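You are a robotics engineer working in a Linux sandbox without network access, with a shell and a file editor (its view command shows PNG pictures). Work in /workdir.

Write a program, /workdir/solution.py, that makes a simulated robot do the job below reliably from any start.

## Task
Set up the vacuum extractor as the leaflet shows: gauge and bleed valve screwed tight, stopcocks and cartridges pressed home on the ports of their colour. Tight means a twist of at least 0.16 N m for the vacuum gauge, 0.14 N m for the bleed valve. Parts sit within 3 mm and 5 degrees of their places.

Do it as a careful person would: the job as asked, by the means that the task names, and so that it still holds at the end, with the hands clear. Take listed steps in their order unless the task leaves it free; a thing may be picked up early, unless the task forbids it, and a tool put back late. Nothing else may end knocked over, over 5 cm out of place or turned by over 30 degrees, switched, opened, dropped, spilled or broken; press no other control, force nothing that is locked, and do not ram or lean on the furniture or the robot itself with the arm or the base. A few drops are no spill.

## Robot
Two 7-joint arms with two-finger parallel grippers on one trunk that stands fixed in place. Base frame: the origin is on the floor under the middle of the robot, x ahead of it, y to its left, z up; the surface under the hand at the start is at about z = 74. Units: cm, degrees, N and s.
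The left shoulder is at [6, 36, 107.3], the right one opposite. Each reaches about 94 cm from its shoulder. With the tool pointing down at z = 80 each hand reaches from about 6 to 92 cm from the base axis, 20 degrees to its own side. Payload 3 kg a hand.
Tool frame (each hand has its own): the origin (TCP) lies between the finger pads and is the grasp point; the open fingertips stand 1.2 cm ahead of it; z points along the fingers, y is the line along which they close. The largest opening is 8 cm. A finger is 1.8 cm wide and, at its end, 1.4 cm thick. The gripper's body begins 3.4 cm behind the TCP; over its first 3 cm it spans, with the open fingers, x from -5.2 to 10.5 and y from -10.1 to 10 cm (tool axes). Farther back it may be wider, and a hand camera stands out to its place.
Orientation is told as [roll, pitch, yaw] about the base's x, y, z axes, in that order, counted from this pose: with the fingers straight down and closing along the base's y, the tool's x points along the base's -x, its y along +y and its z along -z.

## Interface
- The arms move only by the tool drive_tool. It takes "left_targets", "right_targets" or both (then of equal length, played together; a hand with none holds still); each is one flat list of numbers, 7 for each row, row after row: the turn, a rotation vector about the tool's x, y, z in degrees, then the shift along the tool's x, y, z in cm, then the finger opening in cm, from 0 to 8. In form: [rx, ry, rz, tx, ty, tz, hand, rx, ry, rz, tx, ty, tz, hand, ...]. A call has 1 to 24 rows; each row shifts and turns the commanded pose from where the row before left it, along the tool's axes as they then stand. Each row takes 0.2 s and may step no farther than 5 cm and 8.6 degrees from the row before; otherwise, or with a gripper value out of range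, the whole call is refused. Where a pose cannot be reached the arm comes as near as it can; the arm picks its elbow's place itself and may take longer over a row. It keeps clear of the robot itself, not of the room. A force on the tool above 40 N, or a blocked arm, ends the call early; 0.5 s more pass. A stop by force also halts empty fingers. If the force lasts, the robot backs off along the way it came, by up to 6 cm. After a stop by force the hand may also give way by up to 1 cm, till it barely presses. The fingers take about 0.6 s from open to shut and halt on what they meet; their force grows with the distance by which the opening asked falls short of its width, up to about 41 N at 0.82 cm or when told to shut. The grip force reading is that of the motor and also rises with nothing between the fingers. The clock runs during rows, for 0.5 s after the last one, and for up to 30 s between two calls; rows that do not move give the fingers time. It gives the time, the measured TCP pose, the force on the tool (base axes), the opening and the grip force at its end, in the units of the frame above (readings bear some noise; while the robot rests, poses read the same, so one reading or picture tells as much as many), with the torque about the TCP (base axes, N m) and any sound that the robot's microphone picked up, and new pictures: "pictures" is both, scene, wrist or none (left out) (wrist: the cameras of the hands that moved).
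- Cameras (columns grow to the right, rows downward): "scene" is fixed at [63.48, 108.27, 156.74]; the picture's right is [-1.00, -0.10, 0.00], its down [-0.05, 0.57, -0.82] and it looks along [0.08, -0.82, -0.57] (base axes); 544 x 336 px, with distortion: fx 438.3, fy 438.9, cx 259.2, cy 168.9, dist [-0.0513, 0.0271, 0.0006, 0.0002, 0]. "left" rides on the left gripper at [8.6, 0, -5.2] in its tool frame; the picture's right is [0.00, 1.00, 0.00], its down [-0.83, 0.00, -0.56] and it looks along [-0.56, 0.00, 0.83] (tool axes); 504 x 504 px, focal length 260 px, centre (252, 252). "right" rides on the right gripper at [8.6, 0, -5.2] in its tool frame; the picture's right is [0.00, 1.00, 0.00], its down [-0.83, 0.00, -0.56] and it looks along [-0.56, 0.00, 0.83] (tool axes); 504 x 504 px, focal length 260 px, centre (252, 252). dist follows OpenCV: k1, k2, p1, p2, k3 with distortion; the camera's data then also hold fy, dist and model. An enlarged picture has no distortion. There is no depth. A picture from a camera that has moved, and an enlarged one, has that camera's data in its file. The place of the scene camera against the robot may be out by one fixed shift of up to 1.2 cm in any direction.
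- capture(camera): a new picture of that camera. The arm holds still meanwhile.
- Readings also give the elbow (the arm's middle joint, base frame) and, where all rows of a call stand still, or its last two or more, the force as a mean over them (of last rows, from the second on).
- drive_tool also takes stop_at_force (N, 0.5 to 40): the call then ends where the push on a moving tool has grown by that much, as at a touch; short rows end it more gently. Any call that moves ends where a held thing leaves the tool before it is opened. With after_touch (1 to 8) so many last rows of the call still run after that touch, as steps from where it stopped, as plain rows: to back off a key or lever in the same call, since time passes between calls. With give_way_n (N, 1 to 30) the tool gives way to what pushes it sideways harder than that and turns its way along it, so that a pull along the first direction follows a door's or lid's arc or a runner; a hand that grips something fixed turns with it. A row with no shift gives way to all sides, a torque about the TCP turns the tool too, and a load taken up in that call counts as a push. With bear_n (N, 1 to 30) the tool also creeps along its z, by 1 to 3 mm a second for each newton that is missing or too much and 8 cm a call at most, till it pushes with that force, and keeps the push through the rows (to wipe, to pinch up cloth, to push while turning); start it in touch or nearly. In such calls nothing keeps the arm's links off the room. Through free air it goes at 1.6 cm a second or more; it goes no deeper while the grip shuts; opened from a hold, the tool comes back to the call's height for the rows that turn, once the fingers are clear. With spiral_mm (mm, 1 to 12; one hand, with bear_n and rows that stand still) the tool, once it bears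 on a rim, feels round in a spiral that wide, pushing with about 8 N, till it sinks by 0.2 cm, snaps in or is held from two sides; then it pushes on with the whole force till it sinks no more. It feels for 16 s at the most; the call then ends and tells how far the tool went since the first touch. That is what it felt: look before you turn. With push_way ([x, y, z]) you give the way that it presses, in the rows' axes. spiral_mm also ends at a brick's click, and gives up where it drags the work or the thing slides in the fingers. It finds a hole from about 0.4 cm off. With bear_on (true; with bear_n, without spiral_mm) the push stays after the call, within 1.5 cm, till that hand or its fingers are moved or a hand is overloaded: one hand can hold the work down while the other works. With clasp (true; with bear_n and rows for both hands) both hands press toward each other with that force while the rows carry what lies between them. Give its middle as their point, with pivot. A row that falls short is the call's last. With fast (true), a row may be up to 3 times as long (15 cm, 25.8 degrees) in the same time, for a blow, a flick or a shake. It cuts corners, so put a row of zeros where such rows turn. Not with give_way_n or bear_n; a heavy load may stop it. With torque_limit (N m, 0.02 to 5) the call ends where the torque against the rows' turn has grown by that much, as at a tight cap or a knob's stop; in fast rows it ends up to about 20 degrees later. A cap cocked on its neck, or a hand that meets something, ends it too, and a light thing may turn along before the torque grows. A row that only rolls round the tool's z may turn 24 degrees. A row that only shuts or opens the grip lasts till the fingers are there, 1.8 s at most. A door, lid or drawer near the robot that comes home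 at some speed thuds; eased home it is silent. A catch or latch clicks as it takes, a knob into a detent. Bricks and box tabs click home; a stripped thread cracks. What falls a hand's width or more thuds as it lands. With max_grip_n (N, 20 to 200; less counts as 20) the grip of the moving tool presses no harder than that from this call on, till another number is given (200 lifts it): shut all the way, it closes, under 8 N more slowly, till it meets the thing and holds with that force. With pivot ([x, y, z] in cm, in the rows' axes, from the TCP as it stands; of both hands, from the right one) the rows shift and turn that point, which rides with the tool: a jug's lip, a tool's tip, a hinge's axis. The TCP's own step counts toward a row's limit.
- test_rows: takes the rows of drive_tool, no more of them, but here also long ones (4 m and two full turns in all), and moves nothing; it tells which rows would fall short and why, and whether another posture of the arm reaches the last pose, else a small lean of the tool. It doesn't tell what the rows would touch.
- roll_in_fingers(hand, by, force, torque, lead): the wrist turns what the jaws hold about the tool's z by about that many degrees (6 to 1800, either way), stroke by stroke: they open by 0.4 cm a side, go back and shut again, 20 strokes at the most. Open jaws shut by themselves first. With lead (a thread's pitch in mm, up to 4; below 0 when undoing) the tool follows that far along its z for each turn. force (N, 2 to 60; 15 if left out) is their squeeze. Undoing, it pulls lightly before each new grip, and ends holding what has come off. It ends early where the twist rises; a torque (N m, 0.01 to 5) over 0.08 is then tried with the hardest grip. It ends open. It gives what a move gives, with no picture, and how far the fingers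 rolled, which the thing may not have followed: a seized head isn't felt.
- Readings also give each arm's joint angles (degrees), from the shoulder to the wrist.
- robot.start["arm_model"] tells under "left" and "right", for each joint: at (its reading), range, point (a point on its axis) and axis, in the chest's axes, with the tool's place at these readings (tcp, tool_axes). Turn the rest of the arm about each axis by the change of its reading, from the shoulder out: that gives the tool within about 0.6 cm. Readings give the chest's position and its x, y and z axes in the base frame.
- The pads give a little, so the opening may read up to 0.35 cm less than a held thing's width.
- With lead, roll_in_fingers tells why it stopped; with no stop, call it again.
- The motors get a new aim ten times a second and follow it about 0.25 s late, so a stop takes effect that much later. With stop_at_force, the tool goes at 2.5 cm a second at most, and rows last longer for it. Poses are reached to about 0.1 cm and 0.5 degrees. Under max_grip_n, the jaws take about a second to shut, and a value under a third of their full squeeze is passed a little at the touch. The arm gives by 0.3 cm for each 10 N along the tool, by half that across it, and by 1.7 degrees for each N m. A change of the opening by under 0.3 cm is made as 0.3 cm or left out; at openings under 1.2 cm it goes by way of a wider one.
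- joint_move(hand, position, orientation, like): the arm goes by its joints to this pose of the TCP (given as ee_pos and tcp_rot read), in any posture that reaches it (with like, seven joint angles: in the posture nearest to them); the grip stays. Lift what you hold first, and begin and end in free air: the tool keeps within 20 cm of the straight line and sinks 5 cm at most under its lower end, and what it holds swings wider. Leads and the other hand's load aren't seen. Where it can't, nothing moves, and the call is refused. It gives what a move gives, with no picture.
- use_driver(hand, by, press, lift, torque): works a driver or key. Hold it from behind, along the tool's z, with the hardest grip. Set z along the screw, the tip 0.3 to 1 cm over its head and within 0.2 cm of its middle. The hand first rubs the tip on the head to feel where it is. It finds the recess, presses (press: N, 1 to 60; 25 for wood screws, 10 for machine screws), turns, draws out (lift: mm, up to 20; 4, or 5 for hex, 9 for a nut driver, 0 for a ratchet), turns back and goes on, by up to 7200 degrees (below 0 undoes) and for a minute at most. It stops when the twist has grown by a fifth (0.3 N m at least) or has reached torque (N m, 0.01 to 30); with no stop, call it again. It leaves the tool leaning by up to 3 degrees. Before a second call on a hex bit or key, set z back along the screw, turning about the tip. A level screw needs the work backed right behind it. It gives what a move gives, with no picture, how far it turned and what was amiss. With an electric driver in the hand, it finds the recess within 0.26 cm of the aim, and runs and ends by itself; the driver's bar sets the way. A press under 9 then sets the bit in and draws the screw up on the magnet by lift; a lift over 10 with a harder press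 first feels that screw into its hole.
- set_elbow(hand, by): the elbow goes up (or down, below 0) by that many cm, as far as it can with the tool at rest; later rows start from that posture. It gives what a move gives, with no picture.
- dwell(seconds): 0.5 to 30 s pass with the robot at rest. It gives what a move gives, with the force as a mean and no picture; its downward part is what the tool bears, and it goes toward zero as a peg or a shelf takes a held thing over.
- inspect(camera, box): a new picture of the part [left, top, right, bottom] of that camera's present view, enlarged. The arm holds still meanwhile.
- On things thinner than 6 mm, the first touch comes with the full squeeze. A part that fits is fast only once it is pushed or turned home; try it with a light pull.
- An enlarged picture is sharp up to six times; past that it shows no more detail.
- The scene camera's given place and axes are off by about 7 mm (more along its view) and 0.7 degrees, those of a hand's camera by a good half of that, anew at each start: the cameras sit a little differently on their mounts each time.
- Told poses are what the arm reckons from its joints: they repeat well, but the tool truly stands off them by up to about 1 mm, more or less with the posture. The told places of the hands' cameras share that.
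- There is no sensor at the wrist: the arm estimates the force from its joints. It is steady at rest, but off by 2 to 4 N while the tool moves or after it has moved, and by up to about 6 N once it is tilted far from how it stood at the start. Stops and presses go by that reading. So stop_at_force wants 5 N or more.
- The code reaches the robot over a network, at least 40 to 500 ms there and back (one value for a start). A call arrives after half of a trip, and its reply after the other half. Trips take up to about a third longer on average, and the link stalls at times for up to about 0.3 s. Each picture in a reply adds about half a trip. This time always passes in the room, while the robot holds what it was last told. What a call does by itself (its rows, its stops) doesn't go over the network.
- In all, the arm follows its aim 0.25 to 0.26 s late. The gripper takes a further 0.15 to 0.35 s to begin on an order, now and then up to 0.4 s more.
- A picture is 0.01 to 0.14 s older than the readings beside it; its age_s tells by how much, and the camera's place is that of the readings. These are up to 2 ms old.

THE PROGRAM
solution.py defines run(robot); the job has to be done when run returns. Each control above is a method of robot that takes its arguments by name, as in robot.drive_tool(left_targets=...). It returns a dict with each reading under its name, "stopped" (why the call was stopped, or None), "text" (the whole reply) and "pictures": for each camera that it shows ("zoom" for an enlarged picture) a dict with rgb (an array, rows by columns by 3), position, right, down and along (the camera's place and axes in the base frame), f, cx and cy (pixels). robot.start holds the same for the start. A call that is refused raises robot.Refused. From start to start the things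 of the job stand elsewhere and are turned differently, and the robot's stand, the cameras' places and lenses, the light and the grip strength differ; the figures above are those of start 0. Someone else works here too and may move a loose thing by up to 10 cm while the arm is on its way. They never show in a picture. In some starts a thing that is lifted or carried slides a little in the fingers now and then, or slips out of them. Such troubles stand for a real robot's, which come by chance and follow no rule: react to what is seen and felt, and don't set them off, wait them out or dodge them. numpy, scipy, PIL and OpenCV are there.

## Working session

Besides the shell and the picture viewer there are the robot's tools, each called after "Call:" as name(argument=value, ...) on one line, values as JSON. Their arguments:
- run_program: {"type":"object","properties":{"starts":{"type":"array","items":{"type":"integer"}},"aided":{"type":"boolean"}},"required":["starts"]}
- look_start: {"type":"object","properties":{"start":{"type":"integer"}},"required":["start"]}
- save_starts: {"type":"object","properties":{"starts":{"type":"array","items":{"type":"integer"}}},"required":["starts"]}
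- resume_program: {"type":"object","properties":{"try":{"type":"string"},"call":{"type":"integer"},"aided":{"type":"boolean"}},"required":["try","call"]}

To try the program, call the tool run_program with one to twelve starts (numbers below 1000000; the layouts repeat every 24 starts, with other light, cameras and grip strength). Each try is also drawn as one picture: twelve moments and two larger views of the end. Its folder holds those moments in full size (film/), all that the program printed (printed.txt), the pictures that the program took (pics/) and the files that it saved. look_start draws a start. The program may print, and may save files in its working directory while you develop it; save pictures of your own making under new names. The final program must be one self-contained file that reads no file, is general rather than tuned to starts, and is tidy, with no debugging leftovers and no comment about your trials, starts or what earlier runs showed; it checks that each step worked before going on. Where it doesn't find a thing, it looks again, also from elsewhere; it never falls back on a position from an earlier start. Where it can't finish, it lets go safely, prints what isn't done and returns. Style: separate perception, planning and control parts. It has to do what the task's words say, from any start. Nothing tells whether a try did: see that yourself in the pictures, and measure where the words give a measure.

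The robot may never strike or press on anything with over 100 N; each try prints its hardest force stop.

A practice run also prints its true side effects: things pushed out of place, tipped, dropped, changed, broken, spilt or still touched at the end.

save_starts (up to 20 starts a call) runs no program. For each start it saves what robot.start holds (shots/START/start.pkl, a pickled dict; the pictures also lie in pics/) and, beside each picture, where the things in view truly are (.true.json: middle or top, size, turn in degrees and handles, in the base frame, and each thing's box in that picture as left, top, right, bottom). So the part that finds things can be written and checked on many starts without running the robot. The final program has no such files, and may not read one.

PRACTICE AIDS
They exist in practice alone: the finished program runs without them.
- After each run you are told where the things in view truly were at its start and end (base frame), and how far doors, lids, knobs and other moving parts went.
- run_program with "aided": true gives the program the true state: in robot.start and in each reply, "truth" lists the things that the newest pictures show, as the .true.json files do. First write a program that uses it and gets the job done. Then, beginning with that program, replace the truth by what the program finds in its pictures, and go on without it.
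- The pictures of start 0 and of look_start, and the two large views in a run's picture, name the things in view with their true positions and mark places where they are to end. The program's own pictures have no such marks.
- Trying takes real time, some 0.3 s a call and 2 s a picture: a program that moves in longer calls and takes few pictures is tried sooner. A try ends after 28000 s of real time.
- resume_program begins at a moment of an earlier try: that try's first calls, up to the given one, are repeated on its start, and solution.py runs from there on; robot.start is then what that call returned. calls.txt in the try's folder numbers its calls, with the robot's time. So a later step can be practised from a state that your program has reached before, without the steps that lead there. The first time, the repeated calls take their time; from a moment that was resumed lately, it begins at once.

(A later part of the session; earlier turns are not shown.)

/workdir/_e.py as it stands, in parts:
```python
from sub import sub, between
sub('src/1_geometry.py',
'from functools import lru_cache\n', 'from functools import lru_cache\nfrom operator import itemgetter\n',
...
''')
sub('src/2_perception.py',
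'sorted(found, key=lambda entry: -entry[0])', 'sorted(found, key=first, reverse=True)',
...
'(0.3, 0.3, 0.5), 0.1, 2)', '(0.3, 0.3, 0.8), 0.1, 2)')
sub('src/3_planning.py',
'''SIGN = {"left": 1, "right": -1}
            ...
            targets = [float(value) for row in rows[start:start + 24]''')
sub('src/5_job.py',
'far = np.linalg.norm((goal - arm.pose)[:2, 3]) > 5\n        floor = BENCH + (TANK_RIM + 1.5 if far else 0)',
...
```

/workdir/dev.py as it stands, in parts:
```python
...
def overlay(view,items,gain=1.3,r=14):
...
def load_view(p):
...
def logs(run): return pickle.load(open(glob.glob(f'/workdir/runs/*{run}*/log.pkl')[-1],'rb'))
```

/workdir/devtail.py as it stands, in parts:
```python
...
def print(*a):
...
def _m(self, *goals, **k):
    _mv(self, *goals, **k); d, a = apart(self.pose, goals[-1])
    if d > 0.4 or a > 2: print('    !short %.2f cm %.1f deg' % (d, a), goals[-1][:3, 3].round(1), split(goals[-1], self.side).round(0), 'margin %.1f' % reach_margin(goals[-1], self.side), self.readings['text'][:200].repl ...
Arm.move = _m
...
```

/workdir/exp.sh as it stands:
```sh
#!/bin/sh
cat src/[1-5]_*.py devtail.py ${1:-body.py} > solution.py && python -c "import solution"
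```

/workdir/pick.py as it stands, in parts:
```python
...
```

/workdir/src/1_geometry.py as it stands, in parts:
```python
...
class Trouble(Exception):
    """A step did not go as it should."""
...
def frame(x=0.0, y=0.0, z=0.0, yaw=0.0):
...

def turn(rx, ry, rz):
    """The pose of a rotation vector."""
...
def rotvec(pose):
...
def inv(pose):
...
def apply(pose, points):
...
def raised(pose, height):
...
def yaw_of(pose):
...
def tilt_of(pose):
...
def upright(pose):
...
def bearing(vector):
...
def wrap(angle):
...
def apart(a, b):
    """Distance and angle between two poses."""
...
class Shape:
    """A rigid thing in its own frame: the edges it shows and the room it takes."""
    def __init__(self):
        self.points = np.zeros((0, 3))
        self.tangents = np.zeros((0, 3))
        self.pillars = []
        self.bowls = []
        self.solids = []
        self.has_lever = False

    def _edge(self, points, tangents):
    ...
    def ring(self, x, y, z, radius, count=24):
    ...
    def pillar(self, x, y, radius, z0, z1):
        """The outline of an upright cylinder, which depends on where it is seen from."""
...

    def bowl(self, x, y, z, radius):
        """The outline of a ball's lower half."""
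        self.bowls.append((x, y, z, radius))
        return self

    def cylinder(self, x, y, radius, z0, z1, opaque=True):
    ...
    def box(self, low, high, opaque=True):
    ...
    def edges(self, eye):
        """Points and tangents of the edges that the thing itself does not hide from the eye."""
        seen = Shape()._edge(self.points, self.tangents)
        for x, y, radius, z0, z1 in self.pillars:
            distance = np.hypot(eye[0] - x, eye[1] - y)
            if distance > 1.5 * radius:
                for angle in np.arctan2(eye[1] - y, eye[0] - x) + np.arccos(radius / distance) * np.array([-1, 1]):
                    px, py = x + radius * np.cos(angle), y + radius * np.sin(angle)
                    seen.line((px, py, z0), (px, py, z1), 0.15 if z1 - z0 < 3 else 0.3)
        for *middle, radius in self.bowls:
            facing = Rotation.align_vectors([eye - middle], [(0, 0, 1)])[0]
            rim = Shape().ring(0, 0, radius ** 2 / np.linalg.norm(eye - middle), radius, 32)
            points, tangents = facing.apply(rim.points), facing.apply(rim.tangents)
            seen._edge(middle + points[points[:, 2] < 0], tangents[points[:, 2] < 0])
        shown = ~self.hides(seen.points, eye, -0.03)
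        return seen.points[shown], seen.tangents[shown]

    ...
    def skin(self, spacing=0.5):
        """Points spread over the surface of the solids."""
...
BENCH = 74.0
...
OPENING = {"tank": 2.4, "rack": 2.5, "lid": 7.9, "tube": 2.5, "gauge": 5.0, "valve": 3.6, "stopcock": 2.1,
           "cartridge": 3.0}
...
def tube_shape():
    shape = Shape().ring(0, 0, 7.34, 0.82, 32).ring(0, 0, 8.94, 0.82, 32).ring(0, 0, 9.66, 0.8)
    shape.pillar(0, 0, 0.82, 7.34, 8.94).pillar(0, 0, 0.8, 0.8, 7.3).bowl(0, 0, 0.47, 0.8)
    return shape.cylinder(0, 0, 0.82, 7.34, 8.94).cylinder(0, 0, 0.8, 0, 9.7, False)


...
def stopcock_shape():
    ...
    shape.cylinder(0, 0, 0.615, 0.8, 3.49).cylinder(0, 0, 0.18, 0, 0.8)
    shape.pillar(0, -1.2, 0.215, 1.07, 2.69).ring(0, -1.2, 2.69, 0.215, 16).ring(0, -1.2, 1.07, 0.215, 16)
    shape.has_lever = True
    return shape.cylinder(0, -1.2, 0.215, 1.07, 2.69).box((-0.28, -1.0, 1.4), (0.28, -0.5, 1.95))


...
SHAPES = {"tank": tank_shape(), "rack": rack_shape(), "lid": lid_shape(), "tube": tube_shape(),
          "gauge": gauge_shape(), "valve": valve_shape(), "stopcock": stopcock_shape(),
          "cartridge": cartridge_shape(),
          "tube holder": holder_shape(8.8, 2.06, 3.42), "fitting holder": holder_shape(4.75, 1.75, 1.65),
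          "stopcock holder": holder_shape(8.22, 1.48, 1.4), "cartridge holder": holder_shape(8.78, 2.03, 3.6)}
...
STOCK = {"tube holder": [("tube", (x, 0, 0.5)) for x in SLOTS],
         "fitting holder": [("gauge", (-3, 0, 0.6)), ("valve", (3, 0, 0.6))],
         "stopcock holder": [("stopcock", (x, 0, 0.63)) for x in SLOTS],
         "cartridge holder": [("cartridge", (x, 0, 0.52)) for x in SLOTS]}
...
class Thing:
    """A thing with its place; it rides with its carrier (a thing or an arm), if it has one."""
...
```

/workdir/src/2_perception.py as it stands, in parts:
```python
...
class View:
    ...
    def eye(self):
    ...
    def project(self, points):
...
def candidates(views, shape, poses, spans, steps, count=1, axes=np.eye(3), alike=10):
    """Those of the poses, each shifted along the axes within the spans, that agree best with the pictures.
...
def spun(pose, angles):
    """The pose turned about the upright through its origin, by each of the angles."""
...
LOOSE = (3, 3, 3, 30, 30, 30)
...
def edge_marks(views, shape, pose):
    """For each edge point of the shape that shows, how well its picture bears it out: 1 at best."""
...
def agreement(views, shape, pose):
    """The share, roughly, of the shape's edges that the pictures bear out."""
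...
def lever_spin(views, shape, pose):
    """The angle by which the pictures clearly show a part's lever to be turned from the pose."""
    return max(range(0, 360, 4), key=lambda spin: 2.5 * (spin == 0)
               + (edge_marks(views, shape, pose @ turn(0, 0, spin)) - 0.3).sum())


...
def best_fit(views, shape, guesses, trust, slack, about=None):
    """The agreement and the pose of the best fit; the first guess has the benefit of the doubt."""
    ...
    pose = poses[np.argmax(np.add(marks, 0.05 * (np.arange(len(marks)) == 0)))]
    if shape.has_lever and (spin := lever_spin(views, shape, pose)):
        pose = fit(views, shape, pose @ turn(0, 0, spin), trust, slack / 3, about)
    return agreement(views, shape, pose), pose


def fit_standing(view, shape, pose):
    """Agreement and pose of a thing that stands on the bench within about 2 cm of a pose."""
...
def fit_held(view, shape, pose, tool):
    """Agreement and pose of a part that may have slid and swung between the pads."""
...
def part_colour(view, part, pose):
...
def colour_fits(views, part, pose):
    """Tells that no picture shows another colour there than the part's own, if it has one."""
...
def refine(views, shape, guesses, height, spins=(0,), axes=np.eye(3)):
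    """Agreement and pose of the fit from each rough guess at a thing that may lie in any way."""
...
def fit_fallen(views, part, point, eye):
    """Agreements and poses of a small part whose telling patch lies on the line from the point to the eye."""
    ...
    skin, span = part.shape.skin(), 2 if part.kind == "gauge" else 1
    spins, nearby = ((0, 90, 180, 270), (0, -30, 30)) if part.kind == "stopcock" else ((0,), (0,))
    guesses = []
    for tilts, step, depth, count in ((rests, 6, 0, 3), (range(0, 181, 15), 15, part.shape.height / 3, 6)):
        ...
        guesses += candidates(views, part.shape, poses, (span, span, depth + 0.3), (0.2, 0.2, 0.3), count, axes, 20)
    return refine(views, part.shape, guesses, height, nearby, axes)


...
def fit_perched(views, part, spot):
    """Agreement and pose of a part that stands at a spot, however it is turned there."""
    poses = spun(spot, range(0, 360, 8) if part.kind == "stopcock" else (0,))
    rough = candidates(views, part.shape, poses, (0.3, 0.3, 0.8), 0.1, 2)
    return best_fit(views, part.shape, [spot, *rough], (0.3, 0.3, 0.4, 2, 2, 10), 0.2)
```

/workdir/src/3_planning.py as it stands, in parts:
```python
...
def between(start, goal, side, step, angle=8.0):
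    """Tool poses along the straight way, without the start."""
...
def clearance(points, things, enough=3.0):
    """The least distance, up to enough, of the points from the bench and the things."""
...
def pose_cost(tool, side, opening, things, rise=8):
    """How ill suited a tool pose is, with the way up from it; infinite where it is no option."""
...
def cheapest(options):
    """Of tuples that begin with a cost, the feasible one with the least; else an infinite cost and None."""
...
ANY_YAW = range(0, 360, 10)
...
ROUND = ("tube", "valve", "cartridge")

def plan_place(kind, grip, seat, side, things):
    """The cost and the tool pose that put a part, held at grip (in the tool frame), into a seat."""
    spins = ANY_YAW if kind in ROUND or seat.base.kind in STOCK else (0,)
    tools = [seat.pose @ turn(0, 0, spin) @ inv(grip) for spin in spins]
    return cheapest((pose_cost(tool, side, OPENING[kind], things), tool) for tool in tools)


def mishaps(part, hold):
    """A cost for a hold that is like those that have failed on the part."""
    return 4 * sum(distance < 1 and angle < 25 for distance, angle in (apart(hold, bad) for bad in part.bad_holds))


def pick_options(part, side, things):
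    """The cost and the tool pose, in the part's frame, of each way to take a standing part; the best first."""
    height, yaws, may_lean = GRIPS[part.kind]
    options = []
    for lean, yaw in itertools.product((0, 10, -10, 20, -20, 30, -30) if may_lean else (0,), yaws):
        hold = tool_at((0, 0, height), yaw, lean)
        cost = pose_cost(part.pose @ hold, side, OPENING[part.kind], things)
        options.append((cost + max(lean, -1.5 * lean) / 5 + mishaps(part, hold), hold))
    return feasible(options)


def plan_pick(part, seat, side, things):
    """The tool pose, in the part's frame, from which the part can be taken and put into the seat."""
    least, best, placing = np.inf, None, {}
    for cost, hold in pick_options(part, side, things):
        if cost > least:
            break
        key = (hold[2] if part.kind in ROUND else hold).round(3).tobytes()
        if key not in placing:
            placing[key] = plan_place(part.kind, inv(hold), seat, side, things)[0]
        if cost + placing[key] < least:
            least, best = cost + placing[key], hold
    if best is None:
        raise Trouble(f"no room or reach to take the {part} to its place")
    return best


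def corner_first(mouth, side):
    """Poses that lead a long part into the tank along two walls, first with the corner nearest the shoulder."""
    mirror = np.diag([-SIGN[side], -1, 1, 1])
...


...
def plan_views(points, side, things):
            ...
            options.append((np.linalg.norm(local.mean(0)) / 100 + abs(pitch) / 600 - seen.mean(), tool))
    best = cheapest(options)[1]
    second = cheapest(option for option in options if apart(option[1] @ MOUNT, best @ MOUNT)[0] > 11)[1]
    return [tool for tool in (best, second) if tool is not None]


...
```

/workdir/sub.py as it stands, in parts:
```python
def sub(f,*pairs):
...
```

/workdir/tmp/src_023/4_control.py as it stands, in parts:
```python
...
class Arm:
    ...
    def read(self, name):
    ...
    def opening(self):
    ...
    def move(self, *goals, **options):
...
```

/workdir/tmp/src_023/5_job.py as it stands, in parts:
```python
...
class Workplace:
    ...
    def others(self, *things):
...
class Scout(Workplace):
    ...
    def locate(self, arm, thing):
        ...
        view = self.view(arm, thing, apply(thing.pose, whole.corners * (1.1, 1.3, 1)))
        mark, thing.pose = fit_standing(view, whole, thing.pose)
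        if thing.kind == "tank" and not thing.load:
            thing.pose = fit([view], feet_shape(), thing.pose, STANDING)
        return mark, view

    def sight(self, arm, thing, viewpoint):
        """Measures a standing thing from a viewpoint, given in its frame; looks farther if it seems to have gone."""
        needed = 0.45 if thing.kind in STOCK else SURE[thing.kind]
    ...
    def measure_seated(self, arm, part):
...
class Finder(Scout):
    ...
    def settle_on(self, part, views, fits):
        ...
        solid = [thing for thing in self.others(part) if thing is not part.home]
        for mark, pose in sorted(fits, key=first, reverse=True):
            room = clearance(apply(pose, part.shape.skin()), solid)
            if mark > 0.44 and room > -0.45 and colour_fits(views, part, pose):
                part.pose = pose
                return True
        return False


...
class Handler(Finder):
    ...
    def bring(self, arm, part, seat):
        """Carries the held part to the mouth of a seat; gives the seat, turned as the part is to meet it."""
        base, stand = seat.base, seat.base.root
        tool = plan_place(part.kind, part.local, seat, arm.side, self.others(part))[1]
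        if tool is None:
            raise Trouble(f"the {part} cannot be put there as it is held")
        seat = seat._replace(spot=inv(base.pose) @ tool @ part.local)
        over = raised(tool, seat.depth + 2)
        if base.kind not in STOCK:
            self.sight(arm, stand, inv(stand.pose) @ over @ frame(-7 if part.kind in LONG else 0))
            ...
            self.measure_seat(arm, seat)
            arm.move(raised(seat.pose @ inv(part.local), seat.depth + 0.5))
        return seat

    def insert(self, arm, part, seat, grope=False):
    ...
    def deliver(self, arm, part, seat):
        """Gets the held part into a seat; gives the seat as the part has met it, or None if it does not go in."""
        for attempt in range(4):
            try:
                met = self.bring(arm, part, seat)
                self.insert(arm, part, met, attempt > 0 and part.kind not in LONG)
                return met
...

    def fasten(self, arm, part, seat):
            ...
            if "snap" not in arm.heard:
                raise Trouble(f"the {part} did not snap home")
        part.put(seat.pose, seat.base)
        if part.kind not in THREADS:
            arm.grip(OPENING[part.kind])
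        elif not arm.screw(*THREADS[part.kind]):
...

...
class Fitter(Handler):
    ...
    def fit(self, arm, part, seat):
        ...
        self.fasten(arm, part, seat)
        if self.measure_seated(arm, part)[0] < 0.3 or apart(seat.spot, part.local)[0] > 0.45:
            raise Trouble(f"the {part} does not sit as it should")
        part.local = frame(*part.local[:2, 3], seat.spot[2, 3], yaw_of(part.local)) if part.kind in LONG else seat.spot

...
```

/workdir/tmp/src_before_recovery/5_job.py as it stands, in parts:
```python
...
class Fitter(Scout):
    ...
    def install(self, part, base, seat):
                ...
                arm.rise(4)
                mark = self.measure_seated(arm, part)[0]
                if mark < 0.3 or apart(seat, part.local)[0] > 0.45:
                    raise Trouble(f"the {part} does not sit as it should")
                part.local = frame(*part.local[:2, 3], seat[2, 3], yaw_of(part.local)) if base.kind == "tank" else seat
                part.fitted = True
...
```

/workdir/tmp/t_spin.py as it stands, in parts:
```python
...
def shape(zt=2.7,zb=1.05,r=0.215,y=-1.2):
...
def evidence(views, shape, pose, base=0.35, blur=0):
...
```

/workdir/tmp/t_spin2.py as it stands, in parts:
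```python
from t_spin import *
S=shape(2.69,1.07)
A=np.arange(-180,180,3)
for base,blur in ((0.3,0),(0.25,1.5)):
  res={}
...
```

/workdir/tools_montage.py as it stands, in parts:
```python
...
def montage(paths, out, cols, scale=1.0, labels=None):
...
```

```bash
cd /workdir && python - <<'EOF'
from sub import *
sub('src/2_perception.py',
'''    spins, nearby = ((0, 90, 180, 270), (0, -30, 30)) if part.kind == "stopcock" else ((0,), (0,))
''','''    spins = (0, 90, 180, 270) if part.shape.has_lever else (0,)
''',
'return refine(views, part.shape, guesses, height, nearby, axes)','return refine(views, part.shape, guesses, height, axes=axes)',
'''    poses = spun(spot, range(0, 360, 8) if part.kind == "stopcock" else (0,))
    rough = candidates(views, part.shape, poses, (0.3, 0.3, 0.8), 0.1, 2)
''','''    rough = candidates(views, part.shape, [spot], (0.3, 0.3, 0.8), 0.1, 2)
''')
between('src/3_planning.py','def plan_place(','def mishaps','''def plan_place(kind, grip, seat, side, things):
    """The cost and the tool pose that put a part, held at grip (in the tool frame), into a seat.

    In a holder a part may stand turned in any way, but a lever is best turned to the front.
    """
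    spins = ANY_YAW if kind in ROUND or seat.base.kind in STOCK else (0,)
    tools = [seat.pose @ turn(0, 0, spin) @ inv(grip) for spin in spins]
    return cheapest((pose_cost(tool, side, OPENING[kind], things) + SHAPES[kind].has_lever * abs(wrap(spin)) / 60, tool)
                    for spin, tool in zip(spins, tools))


''')
between('src/3_planning.py','def plan_pick(','def corner_first','''def plan_pick(part, seat, side, things):
    """The tool pose, in the part's frame, from which to take it: if possible one that also serves at the seat."""
    options, placing = pick_options(part, side, things), {}
    if not options:
        raise Trouble(f"no room or reach to take the {part}")
    least, best = np.inf, options[0][1]
    for cost, hold in options:
        if cost > least:
            break
        key = (hold[2] if part.kind in ROUND else hold).round(3).tobytes()
        if key not in placing:
            placing[key] = plan_place(part.kind, inv(hold), seat, side, things)[0]
        if cost + placing[key] < least:
            least, best = cost + placing[key], hold
    return best


''')
sub('src/3_planning.py','''    best = cheapest(options)[1]
    second =''','''    if not options:
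        raise Trouble("no camera gets near enough")
    best = cheapest(options)[1]
    second =''','''    return [tool for tool in (best, second) if tool is not None]''','''    return [best] if second is None else [best, second]''')
sub('src/5_job.py',
'''        mark, thing.pose = fit_standing(view, whole, thing.pose)
''','''        mark, thing.pose = fit_standing(view, whole, thing.pose)
        if thing.kind in STOCK and mark < 0.7:
            # A row of like parts also matches fairly well one slot off.
            shifted = max((fit_standing(view, whole, thing.pose @ frame(x)) for x in (-4.5, 4.5)), key=first)
            if shifted[0] > mark + 0.1:
                mark, thing.pose = shifted
''',
'''        for mark, pose in sorted(fits, key=first, reverse=True):
            room = clearance(apply(pose, part.shape.skin()), solid)
            if mark > 0.44 and room > -0.45 and colour_fits(views, part, pose):
                part.pose = pose
                return True
        return False
''','''        options = []
        for mark, pose in fits:
            sunk = max(0, -0.12 - clearance(apply(pose, part.shape.skin()), solid))
            if mark > 0.44 and sunk < 0.33 and colour_fits(views, part, pose):
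                options.append((sunk / 2 - mark, pose))
        if options:
            part.pose = cheapest(options)[1]
        return bool(options)
''',
'''        """Carries the held part to the mouth of a seat; gives the seat, turned as the part is to meet it."""
        base, stand = seat.base, seat.base.root
        tool = plan_place(part.kind, part.local, seat, arm.side, self.others(part))[1]
        if tool is None:
            raise Trouble(f"the {part} cannot be put there as it is held")
        seat = seat._replace(spot=inv(base.pose) @ tool @ part.local)
        over = raised(tool, seat.depth + 2)
''','''        """Carries the held part to the mouth of a seat."""
        base, stand = seat.base, seat.base.root
        over = raised(seat.pose @ inv(part.local), seat.depth + 2)
''',
'''            arm.move(raised(seat.pose @ inv(part.local), seat.depth + 0.5))
        return seat
''','''            arm.move(raised(seat.pose @ inv(part.local), seat.depth + 0.5))
''',
'''        """Gets the held part into a seat; gives the seat as the part has met it, or None if it does not go in."""
        for attempt in range(4):
            try:
                met = self.bring(arm, part, seat)
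''','''        """Gets the held part into a seat; gives the seat, turned as the part is, or None if it does not go in."""
        for attempt in range(4):
            tool = plan_place(part.kind, part.local, seat, arm.side, self.others(part))[1]
            if tool is None:
                break
            met = seat._replace(spot=inv(seat.base.pose) @ tool @ part.local)
            try:
                self.bring(arm, part, met)
''',
'''                raise Trouble(f"the {part} did not snap home")
''','''                raise Trouble(f"the {part} did not snap home")
            # The hand backs off after a touch; the lid must not hang from it when the fingers open.
            arm.move(raised(arm.pose, min(0, (seat.pose - part.pose)[2, 3]) - 0.05))
''',
'''        if self.measure_seated(arm, part)[0] < 0.3 or apart(seat.spot, part.local)[0] > 0.45:
''','''        mark = self.measure_seated(arm, part)[0]
        distance, angle = apart(seat.spot, part.local)
        if mark < 0.3 or distance > 0.45 or angle > 5:
''')
sub('devtail.py',"if d > 0.4 or a > 2:","if d > 0.9 or a > 2.5:")
EOF
cat > tmp/t_spin3.py <<'EOF'
from dev import *
S=SHAPES['stopcock']; part=Thing('stopcock',np.eye(4))
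L=logs('023_start55')
for i,p in enumerate(L):
    if p['tag'].startswith('settle') and L[i+1]['tag'].startswith('settle'):
        V=[load_view(p),load_view(L[i+1])]; t=time.time()
        ov=load_view([q for q in L[:i] if q['tag'].startswith('overview')][-1]); P=p['poses'][0]
        pt=apply(P,(0,0,2.3)); pt=pt+(ov.eye-pt)*(75-pt[2])/(ov.eye-pt)[2]
        F=sorted(fit_fallen(V,part,pt,ov.eye),key=first,reverse=True)
        print(i,[(round(m,2),round(tilt_of(Q)),round(float(np.degrees(np.arcsin(-Q[2,1])))),round(float(apply(Q,S.skin())[:,2].min()-74),2)) for m,Q in F[:4]],'%.0fs'%(time.time()-t))
    if p['tag'].startswith('perched') and L[i+1]['tag'].startswith('perched') and i>125:
        V=[load_view(p),load_view(L[i+1])]; P=p['poses'][0]
        m,Q=fit_perched(V,part,upright(P)@turn(0,0,100)); print(i,'perched',round(m,2),round(yaw_of(Q)),round(yaw_of(P)))
L=logs('023_start56')
for i in (60,66,72,78):
    p=L[i]; m,Q=fit_held(load_view(p),S,p['before'],p['tool']); print(i,round(m,2),rotvec(inv(p['before'])@Q).round(1))
EOF
OMP_NUM_THREADS=1 python -c "exec(open('tmp/t_spin3.py').read())"
```

```text
90 [(0.52, 90, -74, -0.75), (0.52, 90, -16, -0.02), (0.52, 90, -16, -0.02), (0.52, 90, -73, -0.77)] 22s
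95 [(0.54, 91, -75, -0.76), (0.52, 90, -75, -0.76), (0.51, 90, -75, -0.76), (0.51, 91, -16, -0.04)] 23s
99 [(0.5, 90, -15, -0.11), (0.5, 90, -15, -0.11), (0.5, 90, -15, -0.11), (0.5, 90, -15, -0.11)] 29s
104 [(0.49, 91, -16, -0.03), (0.49, 91, -15, -0.05), (0.49, 91, -15, -0.05), (0.49, 91, -15, -0.05)] 31s
108 [(0.49, 91, -83, -0.88), (0.48, 91, -87, -0.85), (0.48, 90, -15, -0.1), (0.48, 90, -15, -0.1)] 25s
113 [(0.55, 90, -74, -0.88), (0.55, 90, -74, -0.88), (0.55, 90, -74, -0.88), (0.55, 90, -74, -0.88)] 22s
118 [(0.52, 90, -15, -0.09), (0.52, 90, -15, -0.09), (0.52, 90, -15, -0.09), (0.52, 90, -15, -0.09)] 19s
123 [(0.5, 90, -89, -0.85), (0.5, 90, -15, -0.1), (0.5, 90, -15, -0.1), (0.5, 90, -15, -0.1)] 21s
128 [(0.51, 90, -15, -0.09), (0.51, 90, -15, -0.09), (0.51, 90, -15, -0.09), (0.51, 90, -15, -0.09)] 25s
135 perched 0.77 135 135
60 0.83 [ 3.1  0.3 -0.8]
66 0.77 [3.5 0.7 1.4]
72 0.81 [ 5.1  1.5 18.5]
78 0.83 [ 2.   0.2 -0.4]
```

```bash
cd /workdir && python -c "import ast,glob;ast.parse(''.join(open(f).read() for f in sorted(glob.glob('src/[1-5]_*.py'))))" && python pick.py 3 0.7 0 023_start55:90,91,113,114,123,124
```

```text
(no output)
```

View /workdir/tmp/m.png

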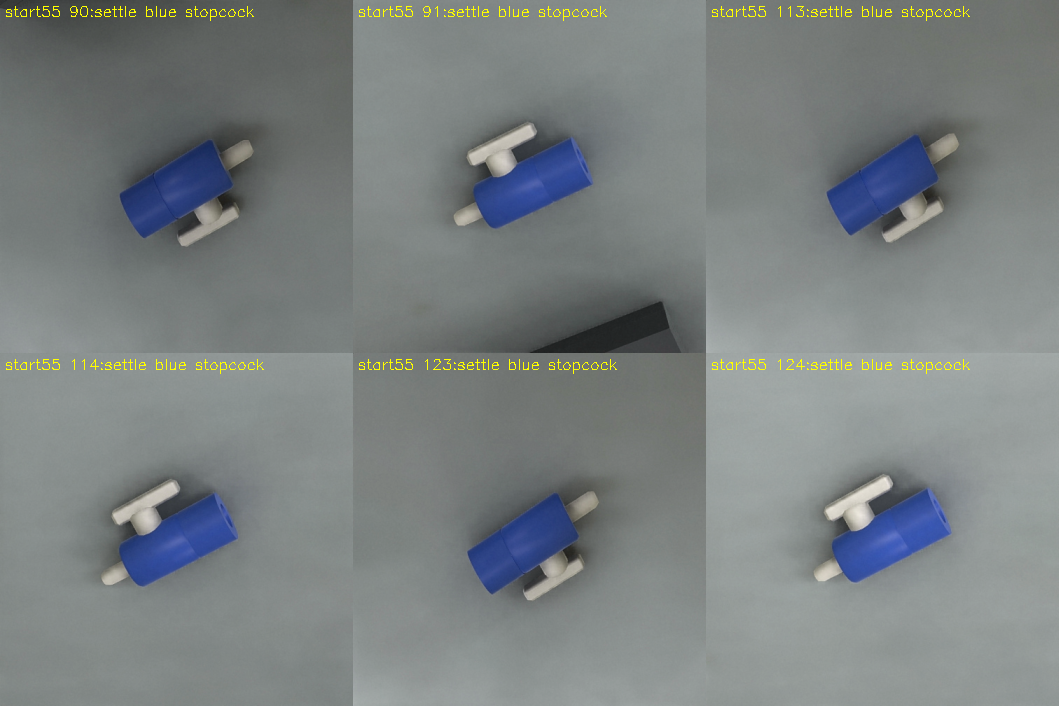

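```bash
cd /workdir && python - <<'EOF'
from sub import *
sub('src/1_geometry.py',
'''    def bowl(self, x, y, z, radius):
        """The outline of a ball's lower half."""
        self.bowls.append((x, y, z, radius))
''','''    def dome(self, x, y, z, radius, side):
        """The outline of a ball's upper (side 1) or lower (side -1) half."""
        self.domes.append((x, y, z, radius, side))
''','self.bowls = []','self.domes = []',
'''        for *middle, radius in self.bowls:
            facing = Rotation.align_vectors([eye - middle], [(0, 0, 1)])[0]
            rim = Shape().ring(0, 0, radius ** 2 / np.linalg.norm(eye - middle), radius, 32)
            points, tangents = facing.apply(rim.points), facing.apply(rim.tangents)
            seen._edge(middle + points[points[:, 2] < 0], tangents[points[:, 2] < 0])
''','''        for *middle, radius, side in self.domes:
            ray = eye - middle
            across = np.array([-ray[1], ray[0], 0]) + 1e-9
            axes = np.array([across, np.cross(ray, across), ray])
            axes /= np.linalg.norm(axes, axis=1, keepdims=True)
            rim = Shape().ring(0, 0, radius ** 2 / np.linalg.norm(ray), radius, 32 if radius > 0.5 else 16)
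            points, tangents = rim.points @ axes, rim.tangents @ axes
            half = side * points[:, 2] > 0
            seen._edge(middle + points[half], tangents[half])
''','.bowl(0, 0, 0.47, 0.8)','.dome(0, 0, 0.47, 0.8, -1)',
'''    shape.pillar(0, -1.2, 0.215, 1.07, 2.69).ring(0, -1.2, 2.69, 0.215, 16).ring(0, -1.2, 1.07, 0.215, 16)
    shape.has_lever = True
    return shape.cylinder(0, -1.2, 0.215, 1.07, 2.69).box((-0.28, -1.0, 1.4), (0.28, -0.5, 1.95))
''','''    shape.pillar(0, -1.2, 0.21, 1.1, 2.65).dome(0, -1.2, 2.59, 0.21, 1).dome(0, -1.2, 1.17, 0.21, -1)
    shape.lever = (0, -1.2, 1.9)
    return shape.cylinder(0, -1.2, 0.21, 1.1, 2.69).box((-0.28, -1.0, 1.4), (0.28, -0.5, 1.95))
''','self.has_lever = False','self.lever = None')
sub('src/2_perception.py','''    return max(range(0, 360, 4), key=lambda spin: 2.5 * (spin == 0)
               + (edge_marks(views, shape, pose @ turn(0, 0, spin)) - 0.3).sum())
''','''    def evidence(spin):
        turned = pose @ turn(0, 0, spin)
        if apply(turned, shape.lever)[2] < BENCH - 0.05:
            return -np.inf
        return (edge_marks(views, shape, turned) - 0.3).sum() + 2.5 * (spin == 0)

    return max(range(0, 360, 4), key=evidence)
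''','if shape.has_lever and','if shape.lever and','part.shape.has_lever','part.shape.lever')
sub('src/3_planning.py','''    tools = [seat.pose @ turn(0, 0, spin) @ inv(grip) for spin in spins]
    return cheapest((pose_cost(tool, side, OPENING[kind], things) + SHAPES[kind].has_lever * abs(wrap(spin)) / 60, tool)
                    for spin, tool in zip(spins, tools))
''','''    options = []
    for spin in spins:
        tool = seat.pose @ turn(0, 0, spin) @ inv(grip)
        askew = abs(wrap(spin)) if SHAPES[kind].lever else 0
        options.append((pose_cost(tool, side, OPENING[kind], things) + askew / 60, tool))
    return cheapest(options)
''')
EOF
export OMP_NUM_THREADS=1
sed -i 's/S=shape(2.69,1.07)/S=SHAPES["stopcock"]/; s/for base,blur in ((0.3,0),(0.25,1.5)):/for base,blur in ((0.3,0),):/' tmp/t_spin2.py
python -c "exec(open('tmp/t_spin2.py').read())" > tmp/o2.txt & python -c "exec(open('tmp/t_spin3.py').read())"; wait; cat tmp/o2.txt
python - <<'EOF'
from dev import *
L=logs('023_start55'); ims=[]
for i in (99,100,118):
    v=load_view(L[i]); P=L[i]['poses'][0]; c=v.project(apply(P,(0,0,1.8))).astype(int)
    im=overlay(v,[(SHAPES['stopcock'],P)],r=10)[c[1]-130:c[1]+130,c[0]-130:c[0]+130]; ims.append(cv2.resize(im,None,fx=1.6,fy=1.6))
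montage(ims,'tmp/m.png',3,1,['']*3)
EOF
```

```text
90 [(0.53, 89, -15, -0.03), (0.53, 89, -15, -0.03), (0.53, 89, -15, -0.03), (0.53, 89, -15, -0.04)] 27s
95 [(0.58, 90, -15, -0.03), (0.54, 90, -15, -0.02), (0.53, 90, -15, -0.02), (0.52, 90, -15, -0.02)] 27s
99 [(0.59, 90, -15, -0.1), (0.59, 90, -15, -0.1), (0.59, 90, -15, -0.1), (0.59, 90, -15, -0.1)] 25s
104 [(0.58, 91, -14, -0.05), (0.58, 91, -14, -0.05), (0.58, 91, -14, -0.05), (0.58, 91, -14, -0.04)] 21s
108 [(0.57, 90, -14, -0.1), (0.57, 90, -14, -0.1), (0.57, 90, -14, -0.1), (0.57, 90, -14, -0.1)] 22s
113 [(0.56, 90, -15, -0.15), (0.56, 90, -15, -0.15), (0.56, 90, -15, -0.15), (0.56, 90, -15, -0.15)] 24s
118 [(0.56, 90, -15, -0.1), (0.56, 90, -15, -0.1), (0.56, 90, -15, -0.1), (0.56, 90, -15, -0.1)] 22s
123 [(0.55, 90, -14, -0.1), (0.55, 90, -14, -0.1), (0.55, 90, -14, -0.1), (0.55, 90, -14, -0.1)] 25s
128 [(0.57, 90, -15, -0.08), (0.57, 90, -15, -0.08), (0.57, 90, -15, -0.08), (0.57, 90, -15, -0.08)] 24s
135 perched 0.78 136 135
60 0.83 [3.1 0.2 0.3]
66 0.78 [3.6 0.6 1.3]
72 0.82 [ 5.1  1.5 18.8]
78 0.83 [2.  0.1 0.2]
0.3 0
  ('measure', -120) 3 spins {0: 3} margin far min/med 11.6 12.8 near 11.6 12.8
  ('measure', -60) 12 spins {0: 12} margin far min/med 5.3 9.7 near 5.3 9.7
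  ('measure', 0) 32 spins {-3: 8, 0: 13, 3: 11} margin far min/med 0.5 3.6 near 0.5 3.3
  ('measure', 60) 2 spins {-54: 1, 0: 1} margin far min/med 2.2 2.3 near 2.2 2.3
  ('measure_held', -120) 3 spins {0: 3} margin far min/med 2.0 2.2 near 2.0 2.2
  ('measure_held', -60) 12 spins {0: 11, 18: 1} margin far min/med 4.0 11.4 near 4.0 11.4
  ('measure_held', 0) 31 spins {-3: 2, 0: 27, 3: 2} margin far min/med 1.5 5.1 near 1.5 4.3
  ('measure_held', 60) 2 spins {-54: 1, 0: 1} margin far min/med 0.8 1.2 near 0.8 1.2
  ('measure_seated', -120) 3 spins {0: 3} margin far min/med 9.6 16.0 near 9.6 16.0
  ('measure_seated', -60) 12 spins {0: 11, 15: 1} margin far min/med 12.1 16.7 near 12.1 16.7
  ('measure_seated', 0) 31 spins {-63: 1, -3: 3, 0: 15, 3: 11, 6: 1} margin far min/med 0.1 4.1 near 0.1 3.5
  ('measure_seated', 60) 2 spins {0: 2} margin far min/med 1.3 2.4 near 1.3 2.4
```

View /workdir/tmp/m.png

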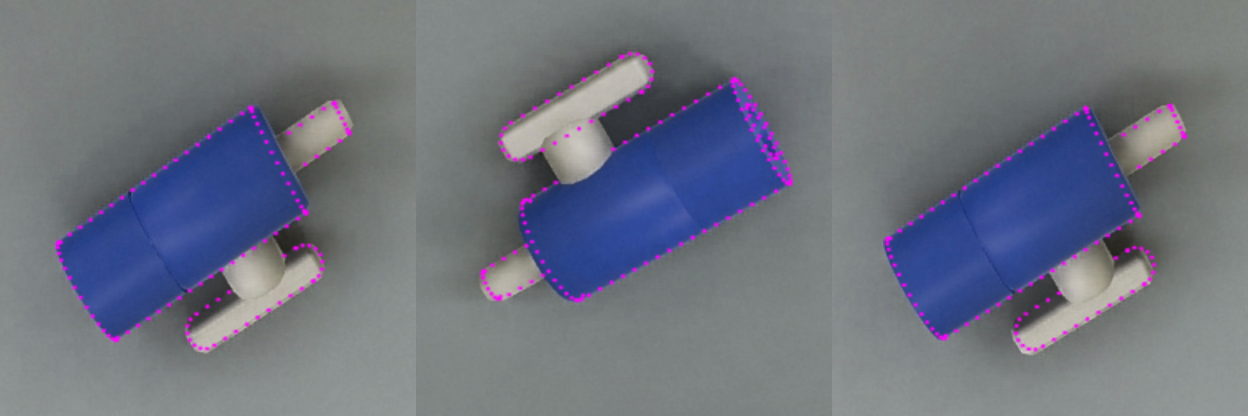

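```bash
cd /workdir && cat > tmp/t_spin4.py <<'EOF'
from t_spin import *
def base():
    s = Shape().ring(0, 0, 3.49, 0.622, 32).ring(0, 0, 3.49, 0.323, 16).ring(0, 0, 0.864, 0.622, 32)
    s.pillar(0, 0, 0.62, 0.9, 3.4).ring(0, 0, 0.05, 0.177, 16).pillar(0, 0, 0.184, 0.1, 0.7)
    s.cylinder(0, 0, 0.615, 0.8, 3.49).cylinder(0, 0, 0.18, 0, 0.8); s.lever=(0,-1.2,1.9)
    return s.cylinder(0,-1.2,0.215,1.07,2.69).box((-0.28, -1.0, 1.4), (0.28, -0.5, 1.95)).pillar(0,-1.2,0.215,1.07,2.69)
M={'ring':base().ring(0,-1.2,2.69,.215,16).ring(0,-1.2,1.07,.215,16),
   'both':base().ring(0,-1.2,2.69,.215,16).ring(0,-1.2,1.07,.215,16).dome(0,-1.2,2.59,.21,1).dome(0,-1.2,1.17,.21,-1),
   'cham':base().ring(0,-1.2,2.69,.215,16).ring(0,-1.2,1.07,.215,16).ring(0,-1.2,2.78,.12,8).ring(0,-1.2,0.98,.12,8)}
L=logs('023_start55'); F=[]
for i,p in enumerate(L):
    if p['tag'].startswith('settle') and L[i+1]['tag'].startswith('settle'):
        VV=[load_view(p),load_view(L[i+1])]; P=p['poses'][0]; S=SHAPES['stopcock']
        F.append((VV,best_fit(VV,S,[P],LOOSE,0.2,P@frame(0,0,2.3))[1]))
A=np.arange(-180,180,4)
for name,S in M.items():
    res={}
    for r,i,t,v,P in V:
        if (r,i) in (('56',72),('56',74)): continue
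        m=np.array([(edge_marks([v],S,P@turn(0,0,a))-.3).sum() for a in A]); e=round(bearing(apply(inv(P),v.eye))/60)*60
        res.setdefault(e,[]).append(m[np.abs(A)<5].max()-m[np.abs(A)>9].max())
    for VV,P in F:
        m=np.array([(edge_marks(VV,S,P@turn(0,0,a))-.3).sum() if apply(P@turn(0,0,a),S.lever)[2]>73.95 else -99 for a in A])
        res.setdefault(999,[]).append(m[np.abs(A)<9].max()-m[np.abs(A)>25].max())
    print(name,{k:(round(min(x),1).item(),round(np.median(x),1).item()) for k,x in res.items()},'fallen marks',np.round([agreement(VV,S,P) for VV,P in F],2))
EOF
OMP_NUM_THREADS=1 python -c "exec(open('tmp/t_spin4.py').read())"
```

```text
ring {0: (1.3, 7.4), -120: (4.6, 15.6), -60: (5.5, 15.5), 60: (-1.4, 3.1), 999: (-1.0, 21.4)} fallen marks [0.51 0.42 0.49 0.48 0.48 0.48 0.51 0.5  0.49]
both {0: (0.5, 7.4), -120: (4.9, 23.5), -60: (7.0, 19.5), 60: (-1.3, 2.3), 999: (7.3, 31.7)} fallen marks [0.52 0.41 0.51 0.5  0.5  0.48 0.51 0.49 0.5 ]
cham {0: (-0.5, 7.3), -120: (6.0, 18.1), -60: (6.6, 16.0), 60: (-0.8, 1.7), 999: (0.9, 31.9)} fallen marks [0.51 0.39 0.5  0.48 0.49 0.44 0.5  0.46 0.51]
```

```bash
cd /workdir && python - <<'EOF'
from sub import *
sub('src/1_geometry.py',
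'''    shape.pillar(0, -1.2, 0.21, 1.1, 2.65).dome(0, -1.2, 2.59, 0.21, 1).dome(0, -1.2, 1.17, 0.21, -1)
    shape.lever = (0, -1.2, 1.9)
    return shape.cylinder(0, -1.2, 0.21, 1.1, 2.69).box''','''    shape.pillar(0, -1.2, 0.215, 1.07, 2.69).ring(0, -1.2, 2.69, 0.215, 16).ring(0, -1.2, 1.07, 0.215, 16)
    shape.dome(0, -1.2, 2.59, 0.21, 1).dome(0, -1.2, 1.17, 0.21, -1)
    shape.lever = (0, -1.2, 1.9)
    return shape.cylinder(0, -1.2, 0.215, 1.07, 2.69).box''')
sub('src/5_job.py','''            if mark > 0.44 and sunk < 0.33 and colour_fits(views, part, pose):
''','''            if part.colour:
                mark += 0.1 * any(part_colour(view, part, pose) == part.colour for view in views)
            if mark > 0.44 and sunk < 0.33 and colour_fits(views, part, pose):
''')
EOF
(echo "SEED = 1; MODES = ['rt', 'lg', 'sc']"; cat tmp/b_slip.py) > tmp/b1.py; ./exp.sh tmp/b1.py
```

```text
(no output)
```

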